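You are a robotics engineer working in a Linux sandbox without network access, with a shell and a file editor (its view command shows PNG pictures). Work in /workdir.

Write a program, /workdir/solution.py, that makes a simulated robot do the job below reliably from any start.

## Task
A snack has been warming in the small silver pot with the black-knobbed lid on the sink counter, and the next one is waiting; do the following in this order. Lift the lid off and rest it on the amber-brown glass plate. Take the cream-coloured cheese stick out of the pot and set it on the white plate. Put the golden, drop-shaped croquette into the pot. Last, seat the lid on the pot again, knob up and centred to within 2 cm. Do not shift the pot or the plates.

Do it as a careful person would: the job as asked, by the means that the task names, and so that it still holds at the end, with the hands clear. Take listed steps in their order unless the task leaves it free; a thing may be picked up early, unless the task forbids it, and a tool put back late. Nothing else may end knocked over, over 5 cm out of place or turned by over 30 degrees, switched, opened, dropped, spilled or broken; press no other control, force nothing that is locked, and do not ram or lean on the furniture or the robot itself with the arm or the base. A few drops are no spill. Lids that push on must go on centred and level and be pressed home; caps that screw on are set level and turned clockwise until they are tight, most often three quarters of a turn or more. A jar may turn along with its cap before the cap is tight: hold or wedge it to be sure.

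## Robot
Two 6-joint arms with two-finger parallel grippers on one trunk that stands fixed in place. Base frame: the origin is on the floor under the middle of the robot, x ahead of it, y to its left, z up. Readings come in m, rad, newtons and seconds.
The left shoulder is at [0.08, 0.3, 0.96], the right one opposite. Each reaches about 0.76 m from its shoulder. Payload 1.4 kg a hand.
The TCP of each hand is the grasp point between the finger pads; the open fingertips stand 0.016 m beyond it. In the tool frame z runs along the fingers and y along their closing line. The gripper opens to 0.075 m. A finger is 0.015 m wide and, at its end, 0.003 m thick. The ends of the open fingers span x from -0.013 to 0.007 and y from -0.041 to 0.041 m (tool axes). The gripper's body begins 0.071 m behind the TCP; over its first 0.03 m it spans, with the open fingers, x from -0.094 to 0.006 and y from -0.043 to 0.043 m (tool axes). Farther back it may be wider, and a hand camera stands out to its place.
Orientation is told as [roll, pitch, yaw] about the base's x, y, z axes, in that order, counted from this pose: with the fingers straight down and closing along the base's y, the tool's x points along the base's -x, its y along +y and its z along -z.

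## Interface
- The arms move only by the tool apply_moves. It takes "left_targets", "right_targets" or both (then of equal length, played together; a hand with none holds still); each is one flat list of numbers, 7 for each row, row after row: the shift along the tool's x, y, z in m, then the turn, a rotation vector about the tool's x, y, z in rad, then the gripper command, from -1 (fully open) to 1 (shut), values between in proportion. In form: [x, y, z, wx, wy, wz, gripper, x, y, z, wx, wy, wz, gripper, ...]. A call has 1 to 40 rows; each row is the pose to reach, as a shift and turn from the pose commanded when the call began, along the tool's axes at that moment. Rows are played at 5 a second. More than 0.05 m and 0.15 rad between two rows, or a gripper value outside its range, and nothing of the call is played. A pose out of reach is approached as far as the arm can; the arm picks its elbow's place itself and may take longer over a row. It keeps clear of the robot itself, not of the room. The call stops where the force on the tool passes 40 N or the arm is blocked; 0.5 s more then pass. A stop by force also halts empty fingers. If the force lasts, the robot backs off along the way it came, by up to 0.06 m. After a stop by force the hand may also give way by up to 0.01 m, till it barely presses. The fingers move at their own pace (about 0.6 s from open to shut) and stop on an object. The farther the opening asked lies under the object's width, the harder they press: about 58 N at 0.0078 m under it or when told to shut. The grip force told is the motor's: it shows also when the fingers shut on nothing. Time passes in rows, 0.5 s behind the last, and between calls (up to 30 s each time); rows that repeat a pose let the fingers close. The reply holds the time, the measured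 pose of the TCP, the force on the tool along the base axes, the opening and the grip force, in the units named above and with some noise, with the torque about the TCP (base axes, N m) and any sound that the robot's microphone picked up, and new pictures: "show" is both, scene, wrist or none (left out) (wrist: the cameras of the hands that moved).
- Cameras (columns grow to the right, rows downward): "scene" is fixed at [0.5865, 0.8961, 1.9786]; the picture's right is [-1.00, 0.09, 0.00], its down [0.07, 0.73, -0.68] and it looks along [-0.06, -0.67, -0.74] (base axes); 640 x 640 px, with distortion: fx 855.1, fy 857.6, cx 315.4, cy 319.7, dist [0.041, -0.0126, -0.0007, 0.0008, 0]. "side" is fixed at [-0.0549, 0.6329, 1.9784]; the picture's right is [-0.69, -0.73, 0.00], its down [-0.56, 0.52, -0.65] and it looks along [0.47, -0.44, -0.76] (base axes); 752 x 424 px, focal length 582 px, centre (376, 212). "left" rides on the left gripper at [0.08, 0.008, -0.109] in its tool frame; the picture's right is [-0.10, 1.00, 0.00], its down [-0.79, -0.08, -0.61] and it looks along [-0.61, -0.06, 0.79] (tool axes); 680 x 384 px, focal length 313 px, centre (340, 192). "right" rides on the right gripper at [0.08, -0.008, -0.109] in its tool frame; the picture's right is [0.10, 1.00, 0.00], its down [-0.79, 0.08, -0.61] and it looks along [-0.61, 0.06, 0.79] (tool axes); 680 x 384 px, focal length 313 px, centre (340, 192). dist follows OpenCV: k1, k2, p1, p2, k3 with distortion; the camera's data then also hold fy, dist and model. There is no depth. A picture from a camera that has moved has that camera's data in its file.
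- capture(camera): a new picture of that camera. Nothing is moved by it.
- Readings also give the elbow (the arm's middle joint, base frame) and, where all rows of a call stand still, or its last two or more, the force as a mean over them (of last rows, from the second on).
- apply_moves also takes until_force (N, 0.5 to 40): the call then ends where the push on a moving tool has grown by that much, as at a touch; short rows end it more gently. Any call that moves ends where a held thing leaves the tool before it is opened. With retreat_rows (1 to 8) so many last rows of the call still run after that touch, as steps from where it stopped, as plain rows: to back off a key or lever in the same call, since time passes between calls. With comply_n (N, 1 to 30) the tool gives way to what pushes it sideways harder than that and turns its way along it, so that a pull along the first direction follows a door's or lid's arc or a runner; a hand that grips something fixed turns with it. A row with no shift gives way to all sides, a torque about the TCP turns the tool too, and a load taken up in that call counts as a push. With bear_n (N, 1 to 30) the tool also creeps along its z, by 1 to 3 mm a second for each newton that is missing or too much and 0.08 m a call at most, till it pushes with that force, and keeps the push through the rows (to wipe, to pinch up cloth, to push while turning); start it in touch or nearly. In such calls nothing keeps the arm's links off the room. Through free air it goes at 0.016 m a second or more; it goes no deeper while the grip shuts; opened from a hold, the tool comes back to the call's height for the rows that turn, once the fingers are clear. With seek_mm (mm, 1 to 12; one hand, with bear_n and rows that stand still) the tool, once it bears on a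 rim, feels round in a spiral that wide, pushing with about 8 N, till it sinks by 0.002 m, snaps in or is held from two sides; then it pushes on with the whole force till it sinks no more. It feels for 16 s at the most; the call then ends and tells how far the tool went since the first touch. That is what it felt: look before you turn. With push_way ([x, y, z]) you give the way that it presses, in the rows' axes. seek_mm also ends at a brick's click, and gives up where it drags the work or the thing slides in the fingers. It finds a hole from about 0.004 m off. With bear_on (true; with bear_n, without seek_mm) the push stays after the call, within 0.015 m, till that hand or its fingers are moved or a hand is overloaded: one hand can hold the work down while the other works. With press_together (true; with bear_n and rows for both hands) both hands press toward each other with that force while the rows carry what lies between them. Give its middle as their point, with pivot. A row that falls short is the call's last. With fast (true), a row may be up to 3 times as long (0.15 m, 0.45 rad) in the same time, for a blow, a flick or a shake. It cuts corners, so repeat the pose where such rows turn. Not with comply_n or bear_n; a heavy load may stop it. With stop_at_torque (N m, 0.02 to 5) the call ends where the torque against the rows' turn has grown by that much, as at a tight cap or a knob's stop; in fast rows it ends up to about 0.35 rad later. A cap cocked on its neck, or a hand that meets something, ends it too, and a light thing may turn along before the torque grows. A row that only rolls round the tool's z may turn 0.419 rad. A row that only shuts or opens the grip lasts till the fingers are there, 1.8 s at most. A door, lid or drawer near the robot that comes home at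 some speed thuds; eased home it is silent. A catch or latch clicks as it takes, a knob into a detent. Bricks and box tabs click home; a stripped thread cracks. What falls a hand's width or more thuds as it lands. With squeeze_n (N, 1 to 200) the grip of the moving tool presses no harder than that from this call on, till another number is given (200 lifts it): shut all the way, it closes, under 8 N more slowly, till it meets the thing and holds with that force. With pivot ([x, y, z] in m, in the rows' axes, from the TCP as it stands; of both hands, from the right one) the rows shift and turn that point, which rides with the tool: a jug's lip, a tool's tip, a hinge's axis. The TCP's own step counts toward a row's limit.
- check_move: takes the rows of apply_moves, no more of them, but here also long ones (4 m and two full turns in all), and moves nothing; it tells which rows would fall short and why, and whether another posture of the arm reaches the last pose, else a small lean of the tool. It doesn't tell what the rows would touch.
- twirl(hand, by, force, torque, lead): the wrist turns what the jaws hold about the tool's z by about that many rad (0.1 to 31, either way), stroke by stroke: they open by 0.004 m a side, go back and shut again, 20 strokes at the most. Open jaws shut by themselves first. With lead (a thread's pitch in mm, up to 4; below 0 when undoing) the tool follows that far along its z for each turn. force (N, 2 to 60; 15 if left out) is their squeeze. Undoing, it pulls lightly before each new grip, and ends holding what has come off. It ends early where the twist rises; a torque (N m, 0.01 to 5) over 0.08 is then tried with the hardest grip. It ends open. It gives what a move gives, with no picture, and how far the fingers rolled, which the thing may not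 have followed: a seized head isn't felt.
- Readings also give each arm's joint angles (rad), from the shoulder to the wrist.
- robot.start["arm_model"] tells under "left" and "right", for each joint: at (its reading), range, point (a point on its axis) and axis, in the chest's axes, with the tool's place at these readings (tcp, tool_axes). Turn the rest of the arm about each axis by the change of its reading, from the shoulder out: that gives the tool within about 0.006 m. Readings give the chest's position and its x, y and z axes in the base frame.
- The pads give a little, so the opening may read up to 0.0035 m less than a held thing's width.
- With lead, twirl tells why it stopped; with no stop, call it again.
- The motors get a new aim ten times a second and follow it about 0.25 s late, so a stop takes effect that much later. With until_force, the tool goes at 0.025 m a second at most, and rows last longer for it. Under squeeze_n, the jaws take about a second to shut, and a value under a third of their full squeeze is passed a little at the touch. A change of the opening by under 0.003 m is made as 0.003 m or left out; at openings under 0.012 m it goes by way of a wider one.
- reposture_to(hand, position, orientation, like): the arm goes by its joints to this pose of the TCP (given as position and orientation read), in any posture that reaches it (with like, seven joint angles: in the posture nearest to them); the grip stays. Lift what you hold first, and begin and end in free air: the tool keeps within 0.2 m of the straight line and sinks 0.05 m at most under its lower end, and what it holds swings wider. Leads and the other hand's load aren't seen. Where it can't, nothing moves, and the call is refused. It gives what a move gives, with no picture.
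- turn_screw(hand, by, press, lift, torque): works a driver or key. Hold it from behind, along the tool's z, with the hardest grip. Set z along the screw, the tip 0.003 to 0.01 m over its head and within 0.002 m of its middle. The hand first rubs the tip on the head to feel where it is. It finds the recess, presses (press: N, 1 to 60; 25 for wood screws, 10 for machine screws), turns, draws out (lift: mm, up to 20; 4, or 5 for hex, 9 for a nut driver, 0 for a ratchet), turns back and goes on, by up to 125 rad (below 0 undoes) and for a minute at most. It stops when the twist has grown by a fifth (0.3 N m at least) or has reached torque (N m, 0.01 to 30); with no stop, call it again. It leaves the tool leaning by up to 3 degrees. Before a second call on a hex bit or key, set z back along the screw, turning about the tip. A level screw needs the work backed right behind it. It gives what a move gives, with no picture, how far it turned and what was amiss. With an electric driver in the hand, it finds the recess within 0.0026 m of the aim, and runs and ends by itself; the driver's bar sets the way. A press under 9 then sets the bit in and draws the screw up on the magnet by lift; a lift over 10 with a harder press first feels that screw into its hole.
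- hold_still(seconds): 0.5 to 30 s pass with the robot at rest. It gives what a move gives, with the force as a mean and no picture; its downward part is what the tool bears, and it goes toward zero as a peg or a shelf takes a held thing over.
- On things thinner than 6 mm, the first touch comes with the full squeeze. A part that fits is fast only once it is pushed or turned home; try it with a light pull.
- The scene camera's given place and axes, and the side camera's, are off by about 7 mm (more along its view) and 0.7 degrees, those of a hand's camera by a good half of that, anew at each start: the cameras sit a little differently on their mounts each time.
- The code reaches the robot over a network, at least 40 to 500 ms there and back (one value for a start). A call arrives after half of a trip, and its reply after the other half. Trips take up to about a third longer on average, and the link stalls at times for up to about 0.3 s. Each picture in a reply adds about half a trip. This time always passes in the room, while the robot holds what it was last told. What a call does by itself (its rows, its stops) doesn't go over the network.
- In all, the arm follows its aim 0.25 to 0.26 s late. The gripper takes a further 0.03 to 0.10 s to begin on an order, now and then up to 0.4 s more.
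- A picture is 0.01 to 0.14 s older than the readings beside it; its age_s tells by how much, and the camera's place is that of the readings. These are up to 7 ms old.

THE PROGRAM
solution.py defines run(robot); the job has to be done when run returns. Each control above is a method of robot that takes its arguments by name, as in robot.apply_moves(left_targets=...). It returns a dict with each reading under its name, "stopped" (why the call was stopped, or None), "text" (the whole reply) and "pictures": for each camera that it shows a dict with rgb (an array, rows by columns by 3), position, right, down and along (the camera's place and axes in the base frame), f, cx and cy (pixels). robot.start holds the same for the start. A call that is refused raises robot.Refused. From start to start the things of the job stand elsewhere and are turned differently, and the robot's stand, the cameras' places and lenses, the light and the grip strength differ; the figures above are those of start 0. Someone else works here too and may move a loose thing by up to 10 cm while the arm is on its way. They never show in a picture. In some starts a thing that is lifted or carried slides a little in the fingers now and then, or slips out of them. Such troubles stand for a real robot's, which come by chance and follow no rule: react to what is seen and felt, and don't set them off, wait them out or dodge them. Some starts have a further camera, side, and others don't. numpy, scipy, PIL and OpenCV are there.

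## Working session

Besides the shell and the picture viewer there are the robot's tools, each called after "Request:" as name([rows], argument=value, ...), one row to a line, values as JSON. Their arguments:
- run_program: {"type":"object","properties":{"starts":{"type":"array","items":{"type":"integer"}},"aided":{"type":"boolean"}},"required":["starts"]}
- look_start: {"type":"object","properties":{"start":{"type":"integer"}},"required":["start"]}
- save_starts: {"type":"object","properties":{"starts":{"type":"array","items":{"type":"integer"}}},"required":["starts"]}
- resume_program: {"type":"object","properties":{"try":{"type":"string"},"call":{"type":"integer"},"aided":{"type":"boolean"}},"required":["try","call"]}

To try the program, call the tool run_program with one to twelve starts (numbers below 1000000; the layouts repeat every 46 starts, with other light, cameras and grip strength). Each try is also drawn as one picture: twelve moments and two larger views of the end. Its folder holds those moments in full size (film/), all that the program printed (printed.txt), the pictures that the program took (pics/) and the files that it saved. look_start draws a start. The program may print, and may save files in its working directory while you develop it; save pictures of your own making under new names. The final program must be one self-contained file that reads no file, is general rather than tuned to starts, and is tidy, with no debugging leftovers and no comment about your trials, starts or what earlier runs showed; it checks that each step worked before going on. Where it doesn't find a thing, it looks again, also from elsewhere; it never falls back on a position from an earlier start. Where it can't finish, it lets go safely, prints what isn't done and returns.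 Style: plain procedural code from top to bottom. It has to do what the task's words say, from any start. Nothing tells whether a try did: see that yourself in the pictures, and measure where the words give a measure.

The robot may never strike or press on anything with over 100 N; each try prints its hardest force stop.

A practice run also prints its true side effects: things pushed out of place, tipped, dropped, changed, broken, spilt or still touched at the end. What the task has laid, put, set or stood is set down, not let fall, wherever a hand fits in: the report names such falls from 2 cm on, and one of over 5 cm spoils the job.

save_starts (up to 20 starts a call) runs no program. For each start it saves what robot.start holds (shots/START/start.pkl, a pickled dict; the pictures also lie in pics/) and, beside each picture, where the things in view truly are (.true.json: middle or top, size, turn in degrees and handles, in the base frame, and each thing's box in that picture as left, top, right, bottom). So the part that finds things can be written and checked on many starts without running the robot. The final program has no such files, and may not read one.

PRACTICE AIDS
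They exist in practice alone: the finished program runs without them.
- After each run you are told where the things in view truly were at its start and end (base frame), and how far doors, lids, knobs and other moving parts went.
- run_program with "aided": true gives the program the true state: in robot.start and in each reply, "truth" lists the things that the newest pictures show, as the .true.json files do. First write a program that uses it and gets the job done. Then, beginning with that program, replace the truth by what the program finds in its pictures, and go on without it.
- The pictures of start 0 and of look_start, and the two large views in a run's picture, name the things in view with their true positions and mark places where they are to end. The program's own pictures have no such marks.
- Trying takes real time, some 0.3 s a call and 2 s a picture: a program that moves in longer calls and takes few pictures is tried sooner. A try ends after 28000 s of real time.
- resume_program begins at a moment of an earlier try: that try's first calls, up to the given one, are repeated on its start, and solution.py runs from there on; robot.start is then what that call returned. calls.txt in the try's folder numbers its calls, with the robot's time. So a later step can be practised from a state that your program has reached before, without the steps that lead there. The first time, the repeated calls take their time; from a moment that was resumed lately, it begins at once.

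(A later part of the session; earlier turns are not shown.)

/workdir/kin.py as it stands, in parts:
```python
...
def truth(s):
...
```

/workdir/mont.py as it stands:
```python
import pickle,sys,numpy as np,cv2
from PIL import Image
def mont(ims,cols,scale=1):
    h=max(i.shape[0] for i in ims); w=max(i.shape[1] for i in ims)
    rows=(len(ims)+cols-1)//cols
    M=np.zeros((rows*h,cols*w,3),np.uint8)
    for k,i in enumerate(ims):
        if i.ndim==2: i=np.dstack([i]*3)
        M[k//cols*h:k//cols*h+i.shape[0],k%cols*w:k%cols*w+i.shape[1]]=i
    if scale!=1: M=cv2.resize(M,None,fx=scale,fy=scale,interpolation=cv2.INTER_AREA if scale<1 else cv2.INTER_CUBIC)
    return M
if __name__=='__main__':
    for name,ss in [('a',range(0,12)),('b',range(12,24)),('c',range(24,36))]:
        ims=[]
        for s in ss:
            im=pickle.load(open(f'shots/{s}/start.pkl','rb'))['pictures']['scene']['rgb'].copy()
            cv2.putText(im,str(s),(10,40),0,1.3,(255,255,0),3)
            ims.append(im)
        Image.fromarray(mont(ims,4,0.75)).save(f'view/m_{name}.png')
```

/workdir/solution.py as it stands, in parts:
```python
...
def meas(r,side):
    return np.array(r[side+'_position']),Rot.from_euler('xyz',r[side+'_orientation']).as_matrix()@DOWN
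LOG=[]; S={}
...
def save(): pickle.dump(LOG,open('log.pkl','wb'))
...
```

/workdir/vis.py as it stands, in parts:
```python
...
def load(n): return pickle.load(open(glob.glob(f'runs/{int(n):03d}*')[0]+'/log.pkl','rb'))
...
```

View /workdir/view/a.png

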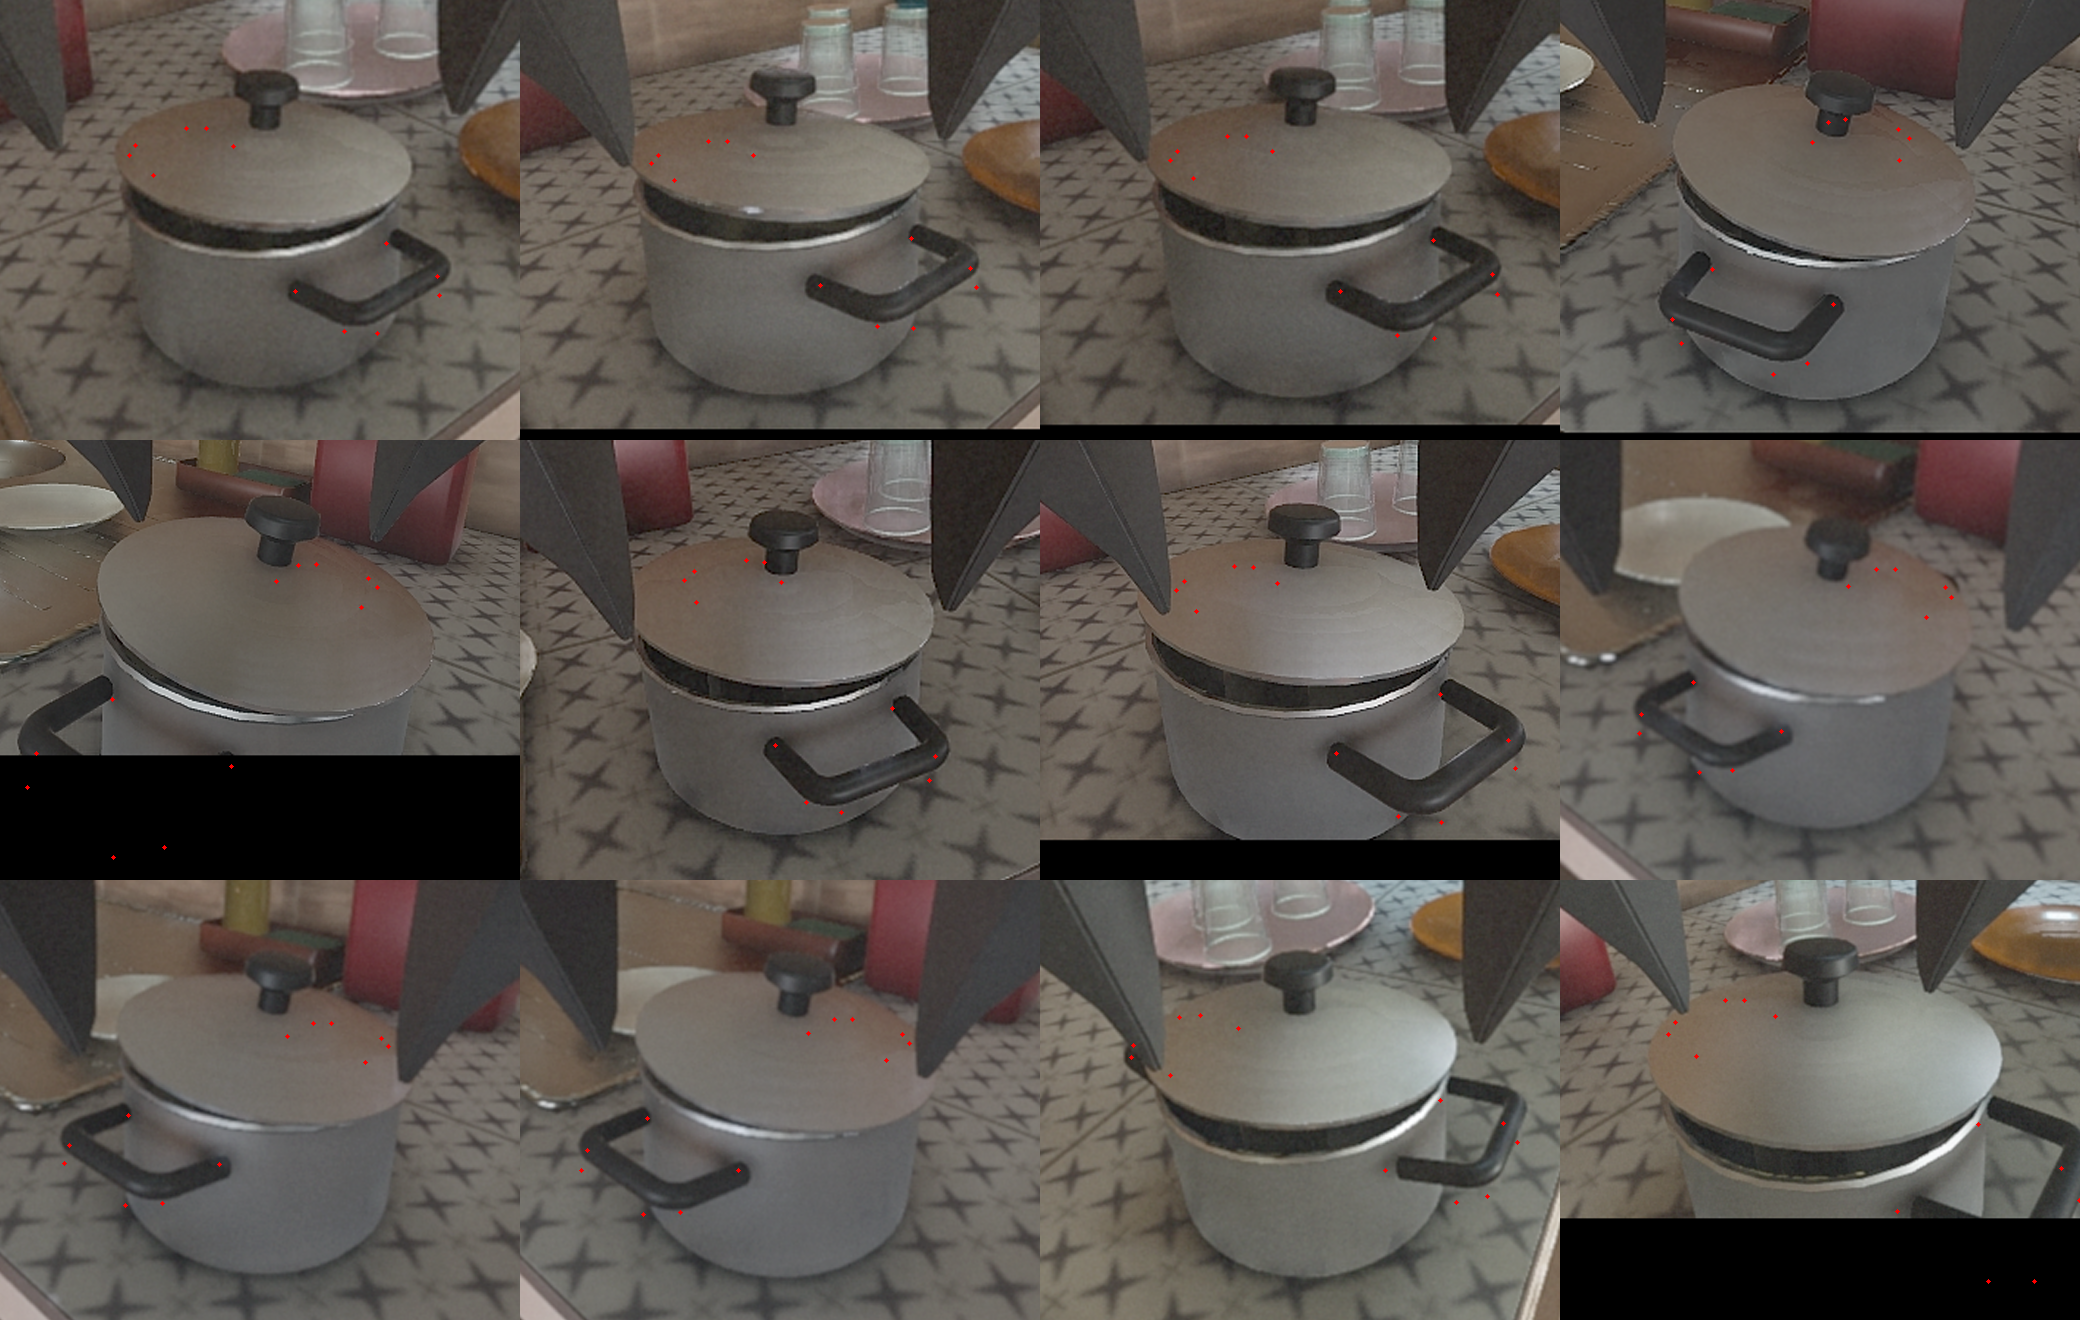

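```bash
cd /workdir
cat > src/10_geometry.py <<'E'
"""Swap the snacks in the small pot.

The lid goes onto the amber plate, the cheese stick onto the white plate, the croquette into the pot and
the lid back onto the pot. All these things are round about an axis, so each is found by fitting the
outline of its profile to the edges in a picture. The fixed cameras tell roughly where a thing is; the
camera of the working hand measures it just before it is handled and checks the result afterwards.

Lengths are in metres, except in the tables of shapes, which are in millimetres.
"""
from types import SimpleNamespace as Record

import cv2
import numpy as np
from scipy.spatial.transform import Rotation, Slerp

# ---------------------------------------------------------------------------------------------- geometry

UP = np.array([0.0, 0.0, 1.0])


def length(vector):
    return np.linalg.norm(vector, axis=-1)


def unit(vector):
    return vector / np.maximum(length(vector), 1e-12)[..., None]


def level(heading):
    """Horizontal direction(s) for heading(s) about the vertical."""
    return np.stack([np.cos(heading), np.sin(heading), np.zeros_like(heading)], -1)


def turn(rotation_vector):
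    return Rotation.from_rotvec(rotation_vector).as_matrix()


def turn_vector(matrix):
    return Rotation.from_matrix(matrix).as_rotvec()


def angle_between(first, second):
    return np.arctan2(length(np.cross(first, second)), np.sum(first * second, -1))


def turn_onto(start, end):
    """The shortest rotation(s) taking one direction to another."""
    return turn(unit(np.cross(start, end)) * angle_between(start, end)[..., None])


def frame_on(axis):
    """A rotation whose z is the given axis."""
    x = unit(np.cross([0, 1, 0] if abs(axis[1]) < 0.9 else [1, 0, 0], axis))
    return np.column_stack([x, np.cross(axis, x), axis])


def combinations(*ranges):
    return [grid.ravel() for grid in np.meshgrid(*ranges, indexing="ij")]


def revolve(profile, count=48):
    """Rings of points for a profile of (radius, height) pairs in millimetres."""
    circle = level(np.linspace(0, 2 * np.pi, count, endpoint=False))
    return np.concatenate([radius * circle + height * UP for radius, height in profile]) / 1000


E
cat > src/20_shapes.py <<'E'
# ------------------------------------------------------------------------------------------------ things

COUNTER = 0.92

# Pictures are read as (relative log brightness, log red/green, log green/blue).
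COLOURS = {
    "black": ((-9, -0.2, -0.2), (-0.45, 0.2, 0.25)),
    "silver": ((-0.9, -0.2, -0.15), (9, 0.22, 0.3)),
    "white": ((-0.2, -0.1, -0.05), (9, 0.22, 0.32)),
    "amber": ((-9, 0.25, 0.22), (0.3, 0.9, 1.0)),
    "gold": ((-0.8, 0.1, 0.5), (9, 0.5, 1.1)),
    "cream": ((-1.0, -0.05, 0.15), (9, 0.3, 0.7)),
}
# How the inside of an outline differs from the outside.
ANY_EDGE, DARKER, YELLOWER = (0, 0, 0), (-1, 0, 0), (0.2, -0.3, 1)

HANDLE = np.array([(70, 27, 60), (84, 27, 63), (97, 26, 65), (103, 18, 66), (104, 6, 66)]) / 1000
HANDLE_MIDDLE, HANDLE_HALF_SIZE = np.array([(84, 0, 63), (24, 32, 8)]) / 1000


def part(profile, samples, colour=None, contrast=ANY_EDGE, band=(-999, 999)):
    """A convex piece of a thing; its outline counts only within the band of heights."""
    return Record(cloud=revolve(profile), samples=samples, colour=colour, contrast=contrast,
                  band=np.array(band) / 1000)


def distance_table(section):
    """Signed distance to a solid of revolution, by millimetres of height (from -150) and radius."""
    solid = np.zeros((300, 200), np.uint8)
    cv2.fillPoly(solid, [np.int32(np.round(section) + [0, 150])], 1)
    outside, inside = (cv2.distanceTransform(mask, cv2.DIST_L2, 5) for mask in (1 - solid, solid))
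    return (outside - inside) / 1000


def new_thing(name, height, parts, section, **details):
    """Height is that of the thing's own origin, from which its profiles count, where it now rests."""
    return Record(name=name, height=height, parts=parts, distances=distance_table(section),
                  skin=revolve(section, 16), centre=None, axis=UP, **details)


def new_plate(name, colour, radius, height):
    floor = [(0, -16), (0.5 * radius, -16), (radius, 0)]
    return new_thing(name, height, [part([(radius, 0)], 70, colour)],
                     floor + [(radius + 2, 0), (0.6 * radius, -23), (0, -23)], floor=floor)


def new_things():
    dome = [(74, 2), (74, 4), (55, 9), (35, 13), (10, 16)]
    stem = [(7.5, 16), (7.5, 29)]
    knob = [(10.5, 29), (16, 35), (15.5, 41)]
    wall = [(63, 0), (67, 5), (68, 70)]
    drop = [(12, -18), (19, -12), (22, -3), (20.5, 6), (3, 38)]
    rod = [(16, -37.5), (16, -12), (16, 12), (16, 37.5)]
    return Record(
        lid=new_thing("lid", COUNTER + 0.0845,
                      [part(dome, 70, "silver"), part(knob, 30, "black", DARKER),
                       part(stem, 12, None, DARKER, (0, 26))],
                      [(0, -6), (64, -6), (64, 2)] + dome + stem + knob + [(0, 41)],
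                      grip_at=0.036, width=0.032, squeeze=40),
        pot=new_thing("pot", COUNTER, [part(wall, 80, band=(-1, 69)), part([(70, 74)], 60)],
                      [(0, 0)] + wall + [(70, 75), (66, 75), (65, 4), (0, 4)], floor=[(0, 4)], heading=0.0),
        stick=new_thing("cheese stick", COUNTER + 0.0415, [part(rod, 70, "cream")],
                        [(0, -37.5)] + rod + [(0, 37.5)], grip_at=0.027, width=0.032, squeeze=5),
        croquette=new_thing("croquette", COUNTER + 0.018, [part(drop, 50, "gold", YELLOWER)],
                            [(0, -18)] + drop + [(0, 38)], grip_at=0.0, width=0.044, squeeze=5),
        amber=new_plate("amber plate", "amber", 90, COUNTER + 0.022),
        white=new_plate("white plate", "white", 78, COUNTER + 0.025))


E
cat > src/30_vision.py <<'E'
# ------------------------------------------------------------------------------------------------ vision

def new_view(picture):
    """A picture with its camera; `free` is zero where something is known to stand in the way."""
    red, green, blue = np.log(cv2.GaussianBlur(np.float32(picture["rgb"]), (0, 0), 0.7) + 6).transpose(2, 0, 1)
    light = (red + green + blue) / 3
    return Record(image=np.float32(np.dstack([light - np.percentile(light, 70), red - green, green - blue])),
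                  free=np.ones(light.shape, np.float32),
                  origin=np.array(picture["position"], float),
                  axes=Rotation.from_matrix([picture["right"], picture["down"], picture["along"]]).as_matrix(),
                  focal=np.array([picture["f"], picture.get("fy", picture["f"])]),
                  middle=np.array([picture["cx"], picture["cy"]]) - 0.5,
                  distortion=picture.get("dist"))


def project(view, points):
    local = (points - view.origin) @ view.axes.T
    depth = np.maximum(local[..., 2], 0.01)
    x, y = local[..., 0] / depth, local[..., 1] / depth
    if view.distortion is not None:
        k1, k2, p1, p2, k3 = view.distortion
        square = np.minimum(x * x + y * y, 1)
        gain = 1 + square * (k1 + square * (k2 + square * k3))
        x, y = (x * gain + 2 * p1 * x * y + p2 * (square + 2 * x * x),
                y * gain + 2 * p2 * x * y + p1 * (square + 2 * y * y))
    return np.stack([x, y], -1) * view.focal + view.middle


def sample(image, pixels):
    return cv2.remap(image, np.float32(pixels), None, cv2.INTER_LINEAR, borderMode=cv2.BORDER_CONSTANT)


def silhouette(view, clouds):
    """The pixels covered by convex clouds of points."""
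    covered = np.zeros(view.free.shape, np.uint8)
    for cloud in clouds:
        cv2.fillConvexPoly(covered, cv2.convexHull(np.int32(project(view, cloud).round())), 1)
    return covered


def without(view, covered, border=2):
    """The view with these pixels left out."""
    covered = cv2.dilate(covered, np.ones((2 * border + 1,) * 2, np.uint8))
    return Record(**{**vars(view), "free": view.free * (covered == 0)})


def outline(view, piece, centre, axis):
    """Evenly spaced points of a part's outline, relative to the centre, and their normals in the picture."""
    cloud = piece.cloud @ frame_on(axis).T
    pixels = project(view, centre + cloud)
    hull = cv2.convexHull(np.float32(pixels), returnPoints=False)[:, 0]
    after = np.roll(hull, -1)
    sides = pixels[after] - pixels[hull]
    spans = length(sides) + 1e-9
    ends = np.cumsum(spans)
    stops = (np.arange(piece.samples) + 0.5) / piece.samples * ends[-1]
    side = np.searchsorted(ends, stops)
    back = ((ends[side] - stops) / spans[side])[:, None]
    points = back * cloud[hull[side]] + (1 - back) * cloud[after[side]]
    counted = (points @ axis > piece.band[0]) & (points @ axis < piece.band[1])
    return points[counted], unit(sides[side][:, ::-1] * [1, -1])[counted]


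def colour_share(view, colour, outlines):
    """For each outline in the picture, the share of its inside that has the colour."""
    if colour is None:
        return 1.0
    middle = outlines.mean(1, keepdims=True)
    pixels = middle + (outlines - middle) * np.resize([0.8, 0.6, 0.35], outlines.shape[1])[:, None]
    low, high = np.array(COLOURS[colour])
    values, free = sample(view.image, pixels), sample(view.free, pixels)
    miss = length((values - np.clip(values, low, high)) / [0.25, 0.07, 0.07])
    return (np.exp(-miss ** 2) * free).sum(1) / np.maximum(free.sum(1), 0.2 * free.shape[1])


def edge_field(view, contrast, blur):
    """Smoothed directions of the picture's edges; with ANY_EDGE their angles are doubled to drop the sign."""
    across, down = (cv2.Sobel(view.image, cv2.CV_32F, *order) / 8 for order in ((1, 0), (0, 1)))
    free = view.free[..., None]
    if contrast == ANY_EDGE:
        weights = np.float32([1, 2, 2])
        terms = (across ** 2 - down ** 2, 2 * across * down, across ** 2 + down ** 2)
        tensor = cv2.GaussianBlur(np.dstack([term @ weights for term in terms]), (0, 0), 0.8)
        tensor = cv2.GaussianBlur(tensor / (tensor[..., 2:] + 0.03 ** 2) * free, (0, 0), blur)
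        return np.float32(tensor[..., :2] / (tensor[..., 2:] + 0.35 / blur))
    weights = np.float32(contrast)
    slope = cv2.GaussianBlur(np.dstack([across @ weights, down @ weights]) * free, (0, 0), blur)
    return np.float32(-slope / np.hypot(length(slope), 0.1 / blur)[..., None])


def rough_scores(view, fields, parts, centre, axis, shifts, tilts):
    """How well the shape matches when it is shifted and tilted a little in each of many ways."""
    agreement, count, tint = 0.0, 1e-9, 1.0
    for piece in parts:
        points, normals = outline(view, piece, centre, axis)
        if not len(points):
            continue
        pixels = project(view, centre + shifts[:, None] + points + np.cross(tilts[:, None], points))
        if piece.contrast == ANY_EDGE:
            normals = np.column_stack([normals[:, 0] ** 2 - normals[:, 1] ** 2, 2 * normals.prod(1)])
        agreement += (sample(fields[piece.contrast], pixels) * normals).sum((1, 2))
        count += 0.7 * sample(view.free, pixels).sum(1) + 0.3 * len(points)
        tint *= colour_share(view, piece.colour, pixels[:, ::2])
    return agreement / count * tint * np.ones(len(shifts))


def scan(view, fields, parts, near, spread, axes, step):
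    """Rough matches, best first, within a horizontal and a vertical spread around a place."""
    cell = 16 * step
    rows, columns = view.free.shape
    u, v, distance = combinations(np.arange(0, columns + cell / 2, cell), np.arange(-cell, rows + cell / 2, cell),
                                  length(near - view.origin) * 1.06 ** np.arange(-16, 17))
    rays = np.column_stack([(np.column_stack([u, v]) - view.middle) / view.focal, np.ones(len(u))])
    anchors = view.origin + distance[:, None] * unit(rays @ view.axes)
    offsets = np.column_stack(combinations(*[np.arange(-7.5, 8) * step] * 2)) / view.focal @ view.axes[:2]

    def within(points, slack):
        away = points - near
        return (length(away[:, :2]) < spread[0] + slack) & (abs(away[:, 2]) < spread[1] + slack)

    matches = []
    for anchor in anchors[within(anchors, 0.7 * distance * cell / view.focal[0])]:
        depth = (anchor - view.origin) @ view.axes[2]
        shifts = depth * offsets[within(anchor + depth * offsets, 0.02 * depth)]
        for axis in axes if len(shifts) else ():
            scores = rough_scores(view, fields, parts, anchor, axis, shifts, np.zeros((1, 3)))
            matches.append(Record(score=scores.max(), centre=anchor + shifts[scores.argmax()], axis=axis))
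    return sorted(matches, key=lambda match: -match.score)


def home_in(view, fields, parts, match, size, lean):
    """Improve a rough match by drawing ever closer variations of its place and tilt."""
    sight, sideways = match.centre - view.origin, frame_on(match.axis).T[:2] * lean
    spread = frame_on(unit(sight)).T * [[0.12 * size], [0.12 * size], [0.06 * length(sight)]]
    random = np.random.default_rng(0)
    mean, covariance, centre, axis = np.zeros(5), np.eye(5), match.centre, match.axis
    for _ in range(6):
        drawn = random.multivariate_normal(mean, covariance, 300)
        change = drawn - mean
        scores = rough_scores(view, fields, parts, centre, axis, change[:, :3] @ spread, change[:, 3:] @ sideways)
        best = drawn[np.argsort(-scores * np.exp(-0.02 * length(drawn[:, 3:]) ** 2))[:20]]
        mean, covariance = best[:8].mean(0), np.cov(best.T) + 0.1 * covariance
        centre, axis = match.centre + mean[:3] @ spread, turn(mean[3:] @ sideways) @ match.axis
    return centre, axis


def nearest_edges(view, pixels, normals, contrast, reach):
    """For each point of an outline: the offset of the best edge along its normal, and that edge's quality."""
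    steps = np.arange(-np.ceil(reach) - 2, np.ceil(reach) + 3)
    lines = pixels[:, None] + steps[:, None] * normals[:, None]
    tangents = (normals[:, ::-1] * [1, -1])[:, None]
    before, middle, after = (sample(view.image, lines + shift * tangents) for shift in (-1.5, 0, 1.5))
    values = (before + middle + after) / 3
    across, along = (values[:, :-2] - values[:, 2:]) / 2, (before - after)[:, 2:-2] / 3
    if contrast == ANY_EDGE:
        across, along = length(across * [1, 1.5, 1.5]), length(along * [1, 1.5, 1.5])
    else:
        across, along = np.maximum(across @ contrast, 0), along @ contrast
    free = sample(view.free, lines) > 0.99
    free = free[:, :-4] & free[:, 4:]
    inner, strength, outer, steps = across[:, :-2], across[:, 1:-1], across[:, 2:], steps[2:-2]
    power = strength ** 2
    quality = power / (power + 0.03 ** 2) * power / (power + 2 * along ** 2 + 1e-9)
    quality *= (strength >= inner) & (strength > outer) & free
    best = np.arange(len(pixels)), np.argmax(quality * strength ** 0.3 * np.exp(-(steps / reach) ** 2), 1)
    fraction = np.clip(0.5 * (inner - outer) / np.minimum(inner - 2 * strength + outer, -1e-6), -0.5, 0.5)
    return (steps + fraction)[best], quality[best], free[:, len(steps) // 2]


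def fit(view, parts, centre, axis, usual_axis, lean, reaches):
    """Pull the shape's outline onto the picture's edges; the score tells how much of it is borne out."""
    stiffness = np.array([0.02, 0.02, 0.02, lean / 2, lean / 2]) ** -2.0
    for reach in reaches:
        columns, tint = [], 1.0
        for piece in parts:
            points, normals = outline(view, piece, centre, axis)
            if len(points):
                pixels = project(view, centre + points)
                columns.append((points, normals, pixels, *nearest_edges(view, pixels, normals, piece.contrast, reach)))
                tint *= np.mean(colour_share(view, piece.colour, pixels[None]))
        if not columns:
            return Record(centre=centre, axis=axis, score=0.0)
        points, normals, pixels, offsets, quality, visible = map(np.concatenate, zip(*columns))
        sideways = frame_on(axis).T[:2]
        motions = [*np.eye(3), *np.cross(sideways[:, None], points)]
        slopes = np.column_stack([((project(view, centre + points + 1e-4 * motion) - pixels) * normals).sum(1) / 1e-4
                                  for motion in motions])
        pull = stiffness * np.append(np.zeros(3), sideways @ np.cross(axis, usual_axis))
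        change = np.zeros(5)
        for scale in np.maximum(reach / np.array([1, 2, 3]), 0.6):
            weighted = slopes.T * quality / (1 + ((offsets - slopes @ change) / scale) ** 2) ** 2
            change = np.linalg.solve(weighted @ slopes + np.diag(stiffness), weighted @ offsets + pull)
        centre, axis = centre + change[:3], turn(change[3:] @ sideways) @ axis
    borne_out = quality * visible * np.exp(-((offsets - slopes @ change) / 1.3) ** 2)
    return Record(centre=centre, axis=axis, tint=tint, score=tint * borne_out.sum() / max(visible.sum(), 0.35 * len(visible)))


def find(view, parts, near, spread, axes=(UP,), lean=0.1):
    """The best fit of a shape around a place, with its axis within about `lean` of one of the given axes."""
    size = max(abs(piece.cloud[:, :2]).max() for piece in parts)
    step = float(np.clip(size / length(near - view.origin) * view.focal[0] / 20, 1.5, 5))
    fields = {piece.contrast: None for piece in parts}
    fields = {contrast: edge_field(view, contrast, step) for contrast in fields}
    fits, tried = [Record(centre=near, axis=axes[0], score=0.0)], []
    for match in scan(view, fields, parts, near, spread, axes, step):
        pixel = project(view, match.centre)
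        if sum(length(pixel - other) < 4 * step for other in tried) < 2:
            tried.append(pixel)
            centre, axis = home_in(view, fields, parts, match, size, lean)
            fits.append(fit(view, parts, centre, axis, match.axis, lean, (step + 1.5, 3, 2, 1.5)))
        if len(tried) == 4:
            break
    return max(fits, key=lambda found: found.score)


E
cat > lib.py <<'E'
import glob as _g
for _f in sorted(_g.glob('/workdir/src/[0-9]*.py')): exec(compile(open(_f).read(),_f,'exec'))
import pickle,glob,time,sys
from PIL import Image
from mont import mont
np.set_printoptions(linewidth=200,precision=3,suppress=True)
def gam(im,g=0.6): return (255*(im/255.)**g).astype(np.uint8)
def crop(rgb,view,parts,fits,centre,rad,size=260,text='',flip=False):
    mid=project(view,centre); s=rad/length(centre-view.origin)*view.focal[0]; z=size/2/s
    M=np.array([[z,0,size/2-z*mid[0]],[0,z,size/2-z*mid[1]]]); g=gam(rgb); g[view.free<.5,2]=130
    im=cv2.warpAffine(g,M,(size,size),flags=cv2.INTER_CUBIC)
    for f,c in zip(fits,[(0,255,0),(255,0,0),(0,200,255)]):
        for p in parts:
            for u in project(view,f.centre+outline(view,p,f.centre,f.axis)[0]): cv2.circle(im,tuple(int(np.clip(round(x),-999,9999)) for x in M@[*u,1]),1,c,-1)
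    if flip: im=im[::-1,::-1].copy()
    for i,t in enumerate(text.split('\n')): cv2.putText(im,t,(2,14+15*i),0,.45,(0,0,0),3); cv2.putText(im,t,(2,14+15*i),0,.45,(255,255,0),1)
    return im
def show(ims,cols,name='a'): Image.fromarray(mont(ims,cols)).save(f'/workdir/view/{name}.png')
E
cat > t_fixed.py <<'E'
from lib import *
from kin import truth
from multiprocessing import Pool
cv2.setNumThreads(1)
TH=new_things()
names=sys.argv[1].split(',')
def one(s):
    st=pickle.load(open(f'shots/{s}/start.pkl','rb')); T=truth(s); out=[]
    for c in ('scene','side'):
        v=new_view(st['pictures'][c])
        for n in names:
            th=getattr(TH,n); t=time.time(); f=find(v,th.parts,np.array([.62,0,th.height]),(.7,.015),lean=.1 if n=='lid' else .04); t=time.time()-t
            p=v.origin+(f.centre-v.origin)*(th.height-v.origin[2])/(f.centre[2]-v.origin[2])
            tr=np.array(T[n[:4] if n=='croquette' else n]['centre'][:2]+[th.height]); e=length(p-tr)
            out.append((s,c,n,f.score,e,t,crop(st['pictures'][c]['rgb'],v,th.parts,[f],tr if e>.045 else f.centre,.12 if n!='croquette' else .06,200,f'{s}{c} {f.score:.2f} t{getattr(f,"tint",0):.2f}\ne{e*1000:.0f}')))
    return out
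with Pool(2) as P: R=sum(P.map(one,range(36)),[])
ims=[]
for n in names:
    X=[r for r in R if r[2]==n]; g=[r for r in X if r[4]<.045]; b=[r for r in X if r[4]>=.045]
    print(n,'good',len(g),np.percentile([r[3] for r in g],[0,10,50,90]),'err',np.percentile([r[4] for r in g],[50,100]),'time',np.mean([r[5] for r in X]).round(2),'bad',[(r[0],r[1],round(float(r[3]),2)) for r in b])
    ims+=[r[6] for r in (b+sorted(g,key=lambda r:r[3]))[:40//len(names)//10*10]]
show(ims,10)
E
time OMP_NUM_THREADS=1 python t_fixed.py lid,amber,white,croquette
```

```text
lid good 69 [0.416 0.654 0.714 0.787] err [0.009 0.029] time 1.52 bad [(19, 'side', 0.41), (30, 'side', 0.56), (35, 'side', 0.38)]
amber good 68 [0.347 0.433 0.681 0.799] err [0.01  0.028] time 0.63 bad [(3, 'scene', 0.34), (3, 'side', 0.31), (14, 'side', 0.3), (30, 'side', 0.09)]
white good 71 [0.712 0.831 0.918 0.956] err [0.008 0.031] time 0.78 bad [(30, 'side', 0.35)]
croquette good 68 [0.022 0.719 0.827 0.884] err [0.009 0.031] time 1.04 bad [(2, 'side', 0.46), (6, 'side', 0.26), (29, 'scene', 0.35), (32, 'scene', 0.16)]
real	2m40.801s
user	4m45.902s
sys	0m1.140s
```

View /workdir/view/a.png

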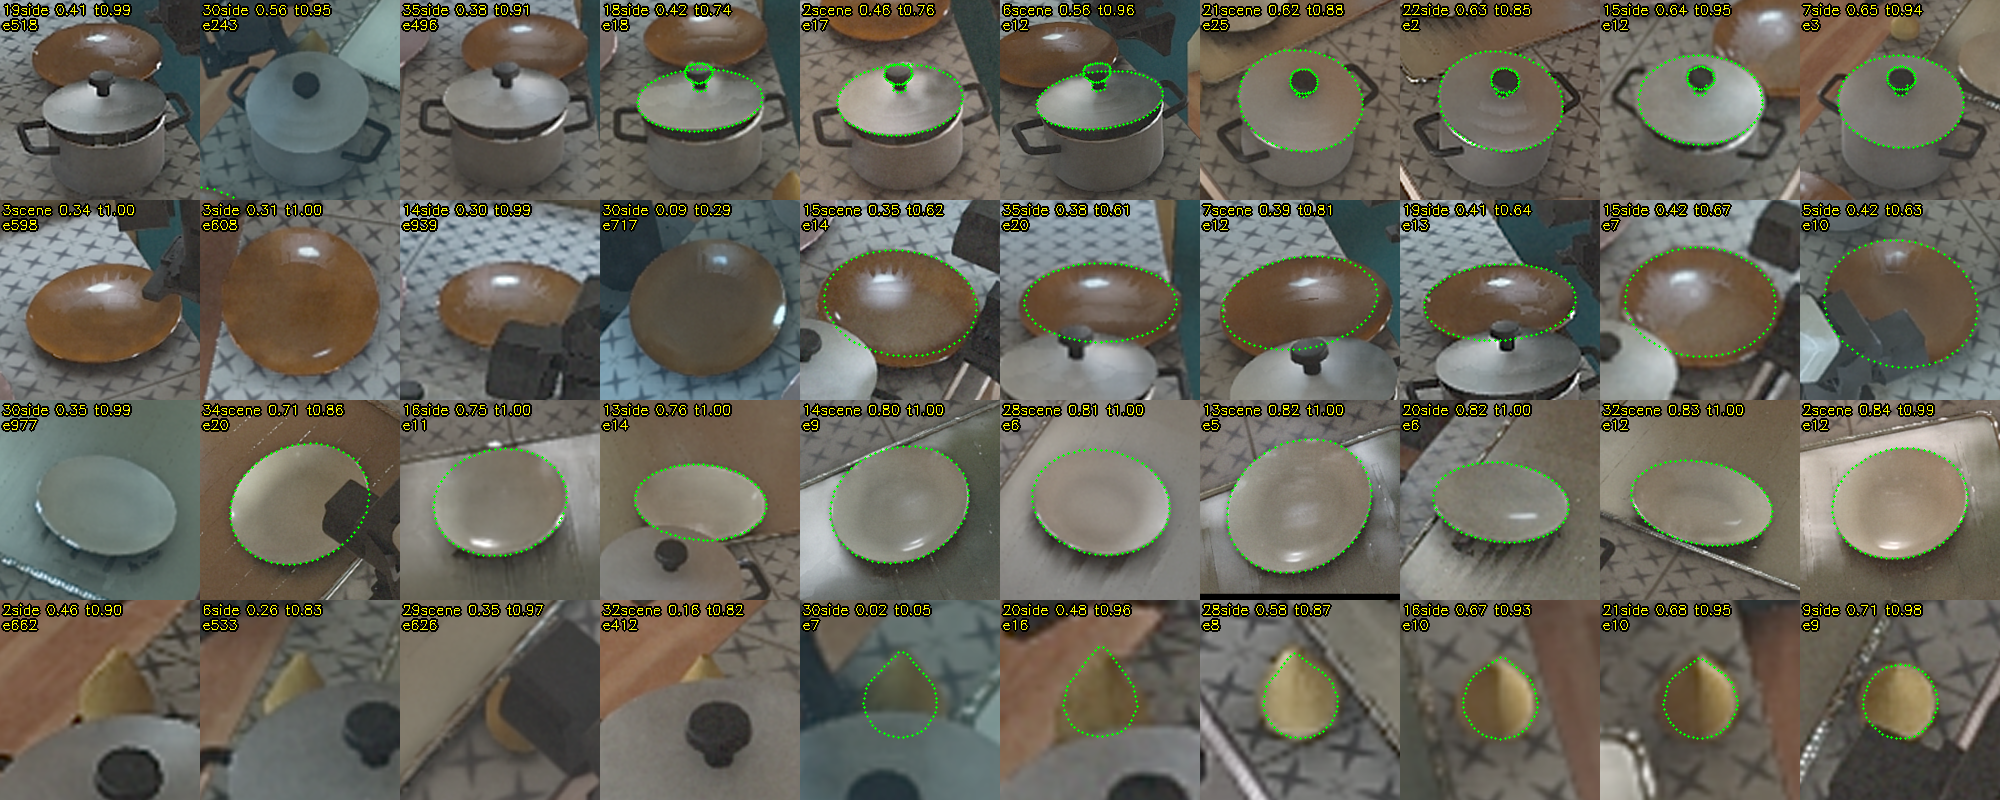

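```bash
cd /workdir && cat > t_col.py <<'E'
from lib import *
from kin import truth
TH=new_things(); R=[]
for s in range(36):
    st=pickle.load(open(f'shots/{s}/start.pkl','rb')); T=truth(s)
    for c in ('scene','side'):
        v=new_view(st['pictures'][c]); row=[]
        for n,r,z in [('lid',45,1.012),('white',40,.935),('amber',50,.93),('croq',6,.94)]:
            row.append(np.median(sample(v.image,project(v,np.array(T[n]['centre'][:2]+[z])+revolve([(r,0)]))[None])[0],0))
        im=v.image.reshape(-1,3); b=im[im[:,0]>-.3]
        H,xe,ye=np.histogram2d(b[:,1],b[:,2],[np.arange(-.6,.8,.01)]*2); H=cv2.GaussianBlur(H,(0,0),3); X,Y=np.meshgrid(xe[:-1],ye[:-1],indexing='ij')
        H*=np.exp(-(X**2+(Y-.05)**2)/(2*.15**2)); i=H.argmax()
        row+= [np.median(im,0),np.median(b,0),np.percentile(b,25,0),np.array([0,X.flat[i],Y.flat[i]])]
        R.append(row)
R=np.array(R)
for k,n in enumerate(['lid','white','amber','croq']):
    print(n,'pct 0,5,50,95,100',np.percentile(R[:,k],[0,5,50,95,100],axis=0).T.round(2).tolist())
    print('   sd raw',R[:,k,1:].std(0),[ (R[:,k,1:]-R[:,j,1:]).std(0) for j in range(4,8)])
print(R[61]); print(truth(3)['amber'],truth(16)['white'],truth(30)['white'])
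for k,n in enumerate(['lid','white','amber','croq']): print(n,np.percentile(R[:,k,1:]-R[:,6,1:],[0,5,50,95,100],axis=0).T.round(2).tolist())
E
python t_col.py
```

```text
lid pct 0,5,50,95,100 [[-0.33, -0.18, 0.1, 0.45, 0.52], [-0.26, -0.07, -0.0, 0.13, 0.17], [-0.05, -0.02, 0.04, 0.14, 0.19]]
   sd raw [0.065 0.055] [array([0.042, 0.042]), array([0.063, 0.056]), array([0.049, 0.054]), array([0.082, 0.077])]
white pct 0,5,50,95,100 [[-0.16, -0.1, 0.12, 0.24, 0.28], [-0.19, 0.01, 0.07, 0.17, 0.2], [0.07, 0.12, 0.19, 0.26, 0.29]]
   sd raw [0.057 0.043] [array([0.045, 0.038]), array([0.059, 0.046]), array([0.028, 0.037]), array([0.066, 0.061])]
amber pct 0,5,50,95,100 [[-0.87, -0.8, -0.59, -0.33, -0.28], [0.1, 0.22, 0.37, 0.48, 0.55], [0.18, 0.26, 0.38, 0.57, 0.66]]
   sd raw [0.084 0.101] [array([0.076, 0.101]), array([0.101, 0.117]), array([0.083, 0.115]), array([0.101, 0.114])]
croq pct 0,5,50,95,100 [[-0.85, -0.66, -0.38, 0.38, 0.59], [-0.08, 0.11, 0.27, 0.42, 0.47], [0.11, 0.34, 0.64, 0.76, 0.85]]
   sd raw [0.096 0.128] [array([0.102, 0.123]), array([0.103, 0.119]), array([0.078, 0.118]), array([0.1  , 0.139])]
[[-0.008 -0.257 -0.027]
 [ 0.117 -0.189  0.069]
 [-0.597  0.102  0.228]
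 [-0.578 -0.084  0.29 ]
 [-0.191 -0.104  0.05 ]
 [ 0.006 -0.048  0.14 ]
 [-0.135 -0.214  0.013]
 [ 0.     0.01   0.16 ]]
{'name': 'side plate', 'centre': [0.185, -0.693, 0.932], 'size': [0.184, 0.175, 0.023], 'yaw': -133.0, 'tilt': 0, 'foot_top_z': [0.92, 0.943], 'box': [345, 288, 435, 373]} {'name': 'side plate', 'centre': [0.47, 0.656, 0.934], 'size': [0.16, 0.152, 0.023], 'yaw': -34.0, 'tilt': 0, 'foot_top_z': [0.923, 0.946], 'box': [269, 273, 326, 319]} {'name': 'side plate', 'centre': [0.505, 0.591, 0.934], 'size': [0.16, 0.152, 0.023], 'yaw': -87.0, 'tilt': 0, 'foot_top_z': [0.923, 0.946], 'box': [483, 173, 555, 225]}
lid [[-0.12, -0.1, -0.05, 0.07, 0.1], [-0.13, -0.08, -0.03, 0.1, 0.13]]
white [[-0.05, -0.02, 0.03, 0.07, 0.09], [0.01, 0.04, 0.11, 0.16, 0.18]]
amber [[0.14, 0.18, 0.33, 0.43, 0.49], [0.02, 0.15, 0.31, 0.5, 0.57]]
croq [[0.03, 0.11, 0.23, 0.35, 0.39], [0.06, 0.32, 0.58, 0.67, 0.71]]
```

```bash
cd /workdir && cat > ed.py <<'E'
import glob
def sub(old,new,count=1):
    hits=[f for f in glob.glob('/workdir/src/*.py') if old in open(f).read()]
    assert len(hits)==1,(hits,old)
    s=open(hits[0]).read(); assert count==0 or s.count(old)==count,(s.count(old),old)
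    open(hits[0],'w').write(s.replace(old,new))
E
python - <<'E'
from ed import sub
sub('''    return Record(image=np.float32(np.dstack([light - np.percentile(light, 70), red - green, green - blue])),
''','''    light -= np.percentile(light, 70)
    hues = np.dstack([red - green, green - blue])
    hues -= np.percentile(hues[light > -0.3], 25, axis=0)
    return Record(image=np.float32(np.dstack([light, hues])),
''')
sub('''    "black": ((-9, -0.2, -0.2), (-0.45, 0.2, 0.25)),
    "silver": ((-0.9, -0.2, -0.15), (9, 0.22, 0.3)),
    "white": ((-0.2, -0.1, -0.05), (9, 0.22, 0.32)),
    "amber": ((-9, 0.25, 0.22), (0.3, 0.9, 1.0)),
    "gold": ((-0.8, 0.1, 0.5), (9, 0.5, 1.1)),
    "cream": ((-1.0, -0.05, 0.15), (9, 0.3, 0.7)),
''','''    "black": ((-9, -0.25, -0.25), (-0.45, 0.25, 0.25)),
    "silver": ((-0.9, -0.2, -0.2), (9, 0.2, 0.24)),
    "white": ((-0.25, -0.1, -0.02), (9, 0.16, 0.26)),
    "amber": ((-9, 0.2, 0.14), (0.3, 0.9, 1.0)),
    "gold": ((-0.9, 0.06, 0.42), (9, 0.45, 1.1)),
    "cream": ((-1.0, -0.05, 0.12), (9, 0.3, 0.7)),
''')
sub("ANY_EDGE, DARKER, YELLOWER = (0, 0, 0), (-1, 0, 0), (0.2, -0.3, 1)","ANY_EDGE, DARKER, YELLOWER, REDDER = (0, 0, 0), (-1, 0, 0), (0.2, -0.3, 1), (0, 1, 1)")
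sub("def new_plate(name, colour, radius, height):","def new_plate(name, radius, height, rim):")
sub("""[part([(radius, 0)], 70, colour)],
                     floor""","[rim], floor")
sub('''"amber", 90, COUNTER + 0.022)''','''90, COUNTER + 0.022, part([(52, -21), (90, 0)], 70, "amber", REDDER))''')
sub('''"white", 78, COUNTER + 0.025)''','''78, COUNTER + 0.025, part([(78, 0)], 70, "white"))''')
E
sed -i 's/np.array(\[.62,0,th.height\]),(.7,.015)/np.array([.5,0,th.height]),(.85,.015)/' t_fixed.py; time OMP_NUM_THREADS=1 python t_fixed.py lid,amber,white,croquette
```

```text
lid good 70 [0.376 0.661 0.715 0.791] err [0.008 0.029] time 1.81 bad [(2, 'scene', 0.38), (19, 'side', 0.42)]
amber good 71 [0.304 0.492 0.669 0.777] err [0.01  0.028] time 0.75 bad [(16, 'side', 0.41)]
white good 72 [0.714 0.832 0.919 0.956] err [0.008 0.031] time 0.94 bad []
croquette good 66 [0.432 0.756 0.832 0.885] err [0.009 0.031] time 1.24 bad [(2, 'side', 0.47), (6, 'side', 0.4), (21, 'side', 0.44), (29, 'scene', 0.35), (30, 'side', 0.3), (32, 'scene', 0.15)]
real	3m10.650s
user	5m41.874s
sys	0m1.116s
```

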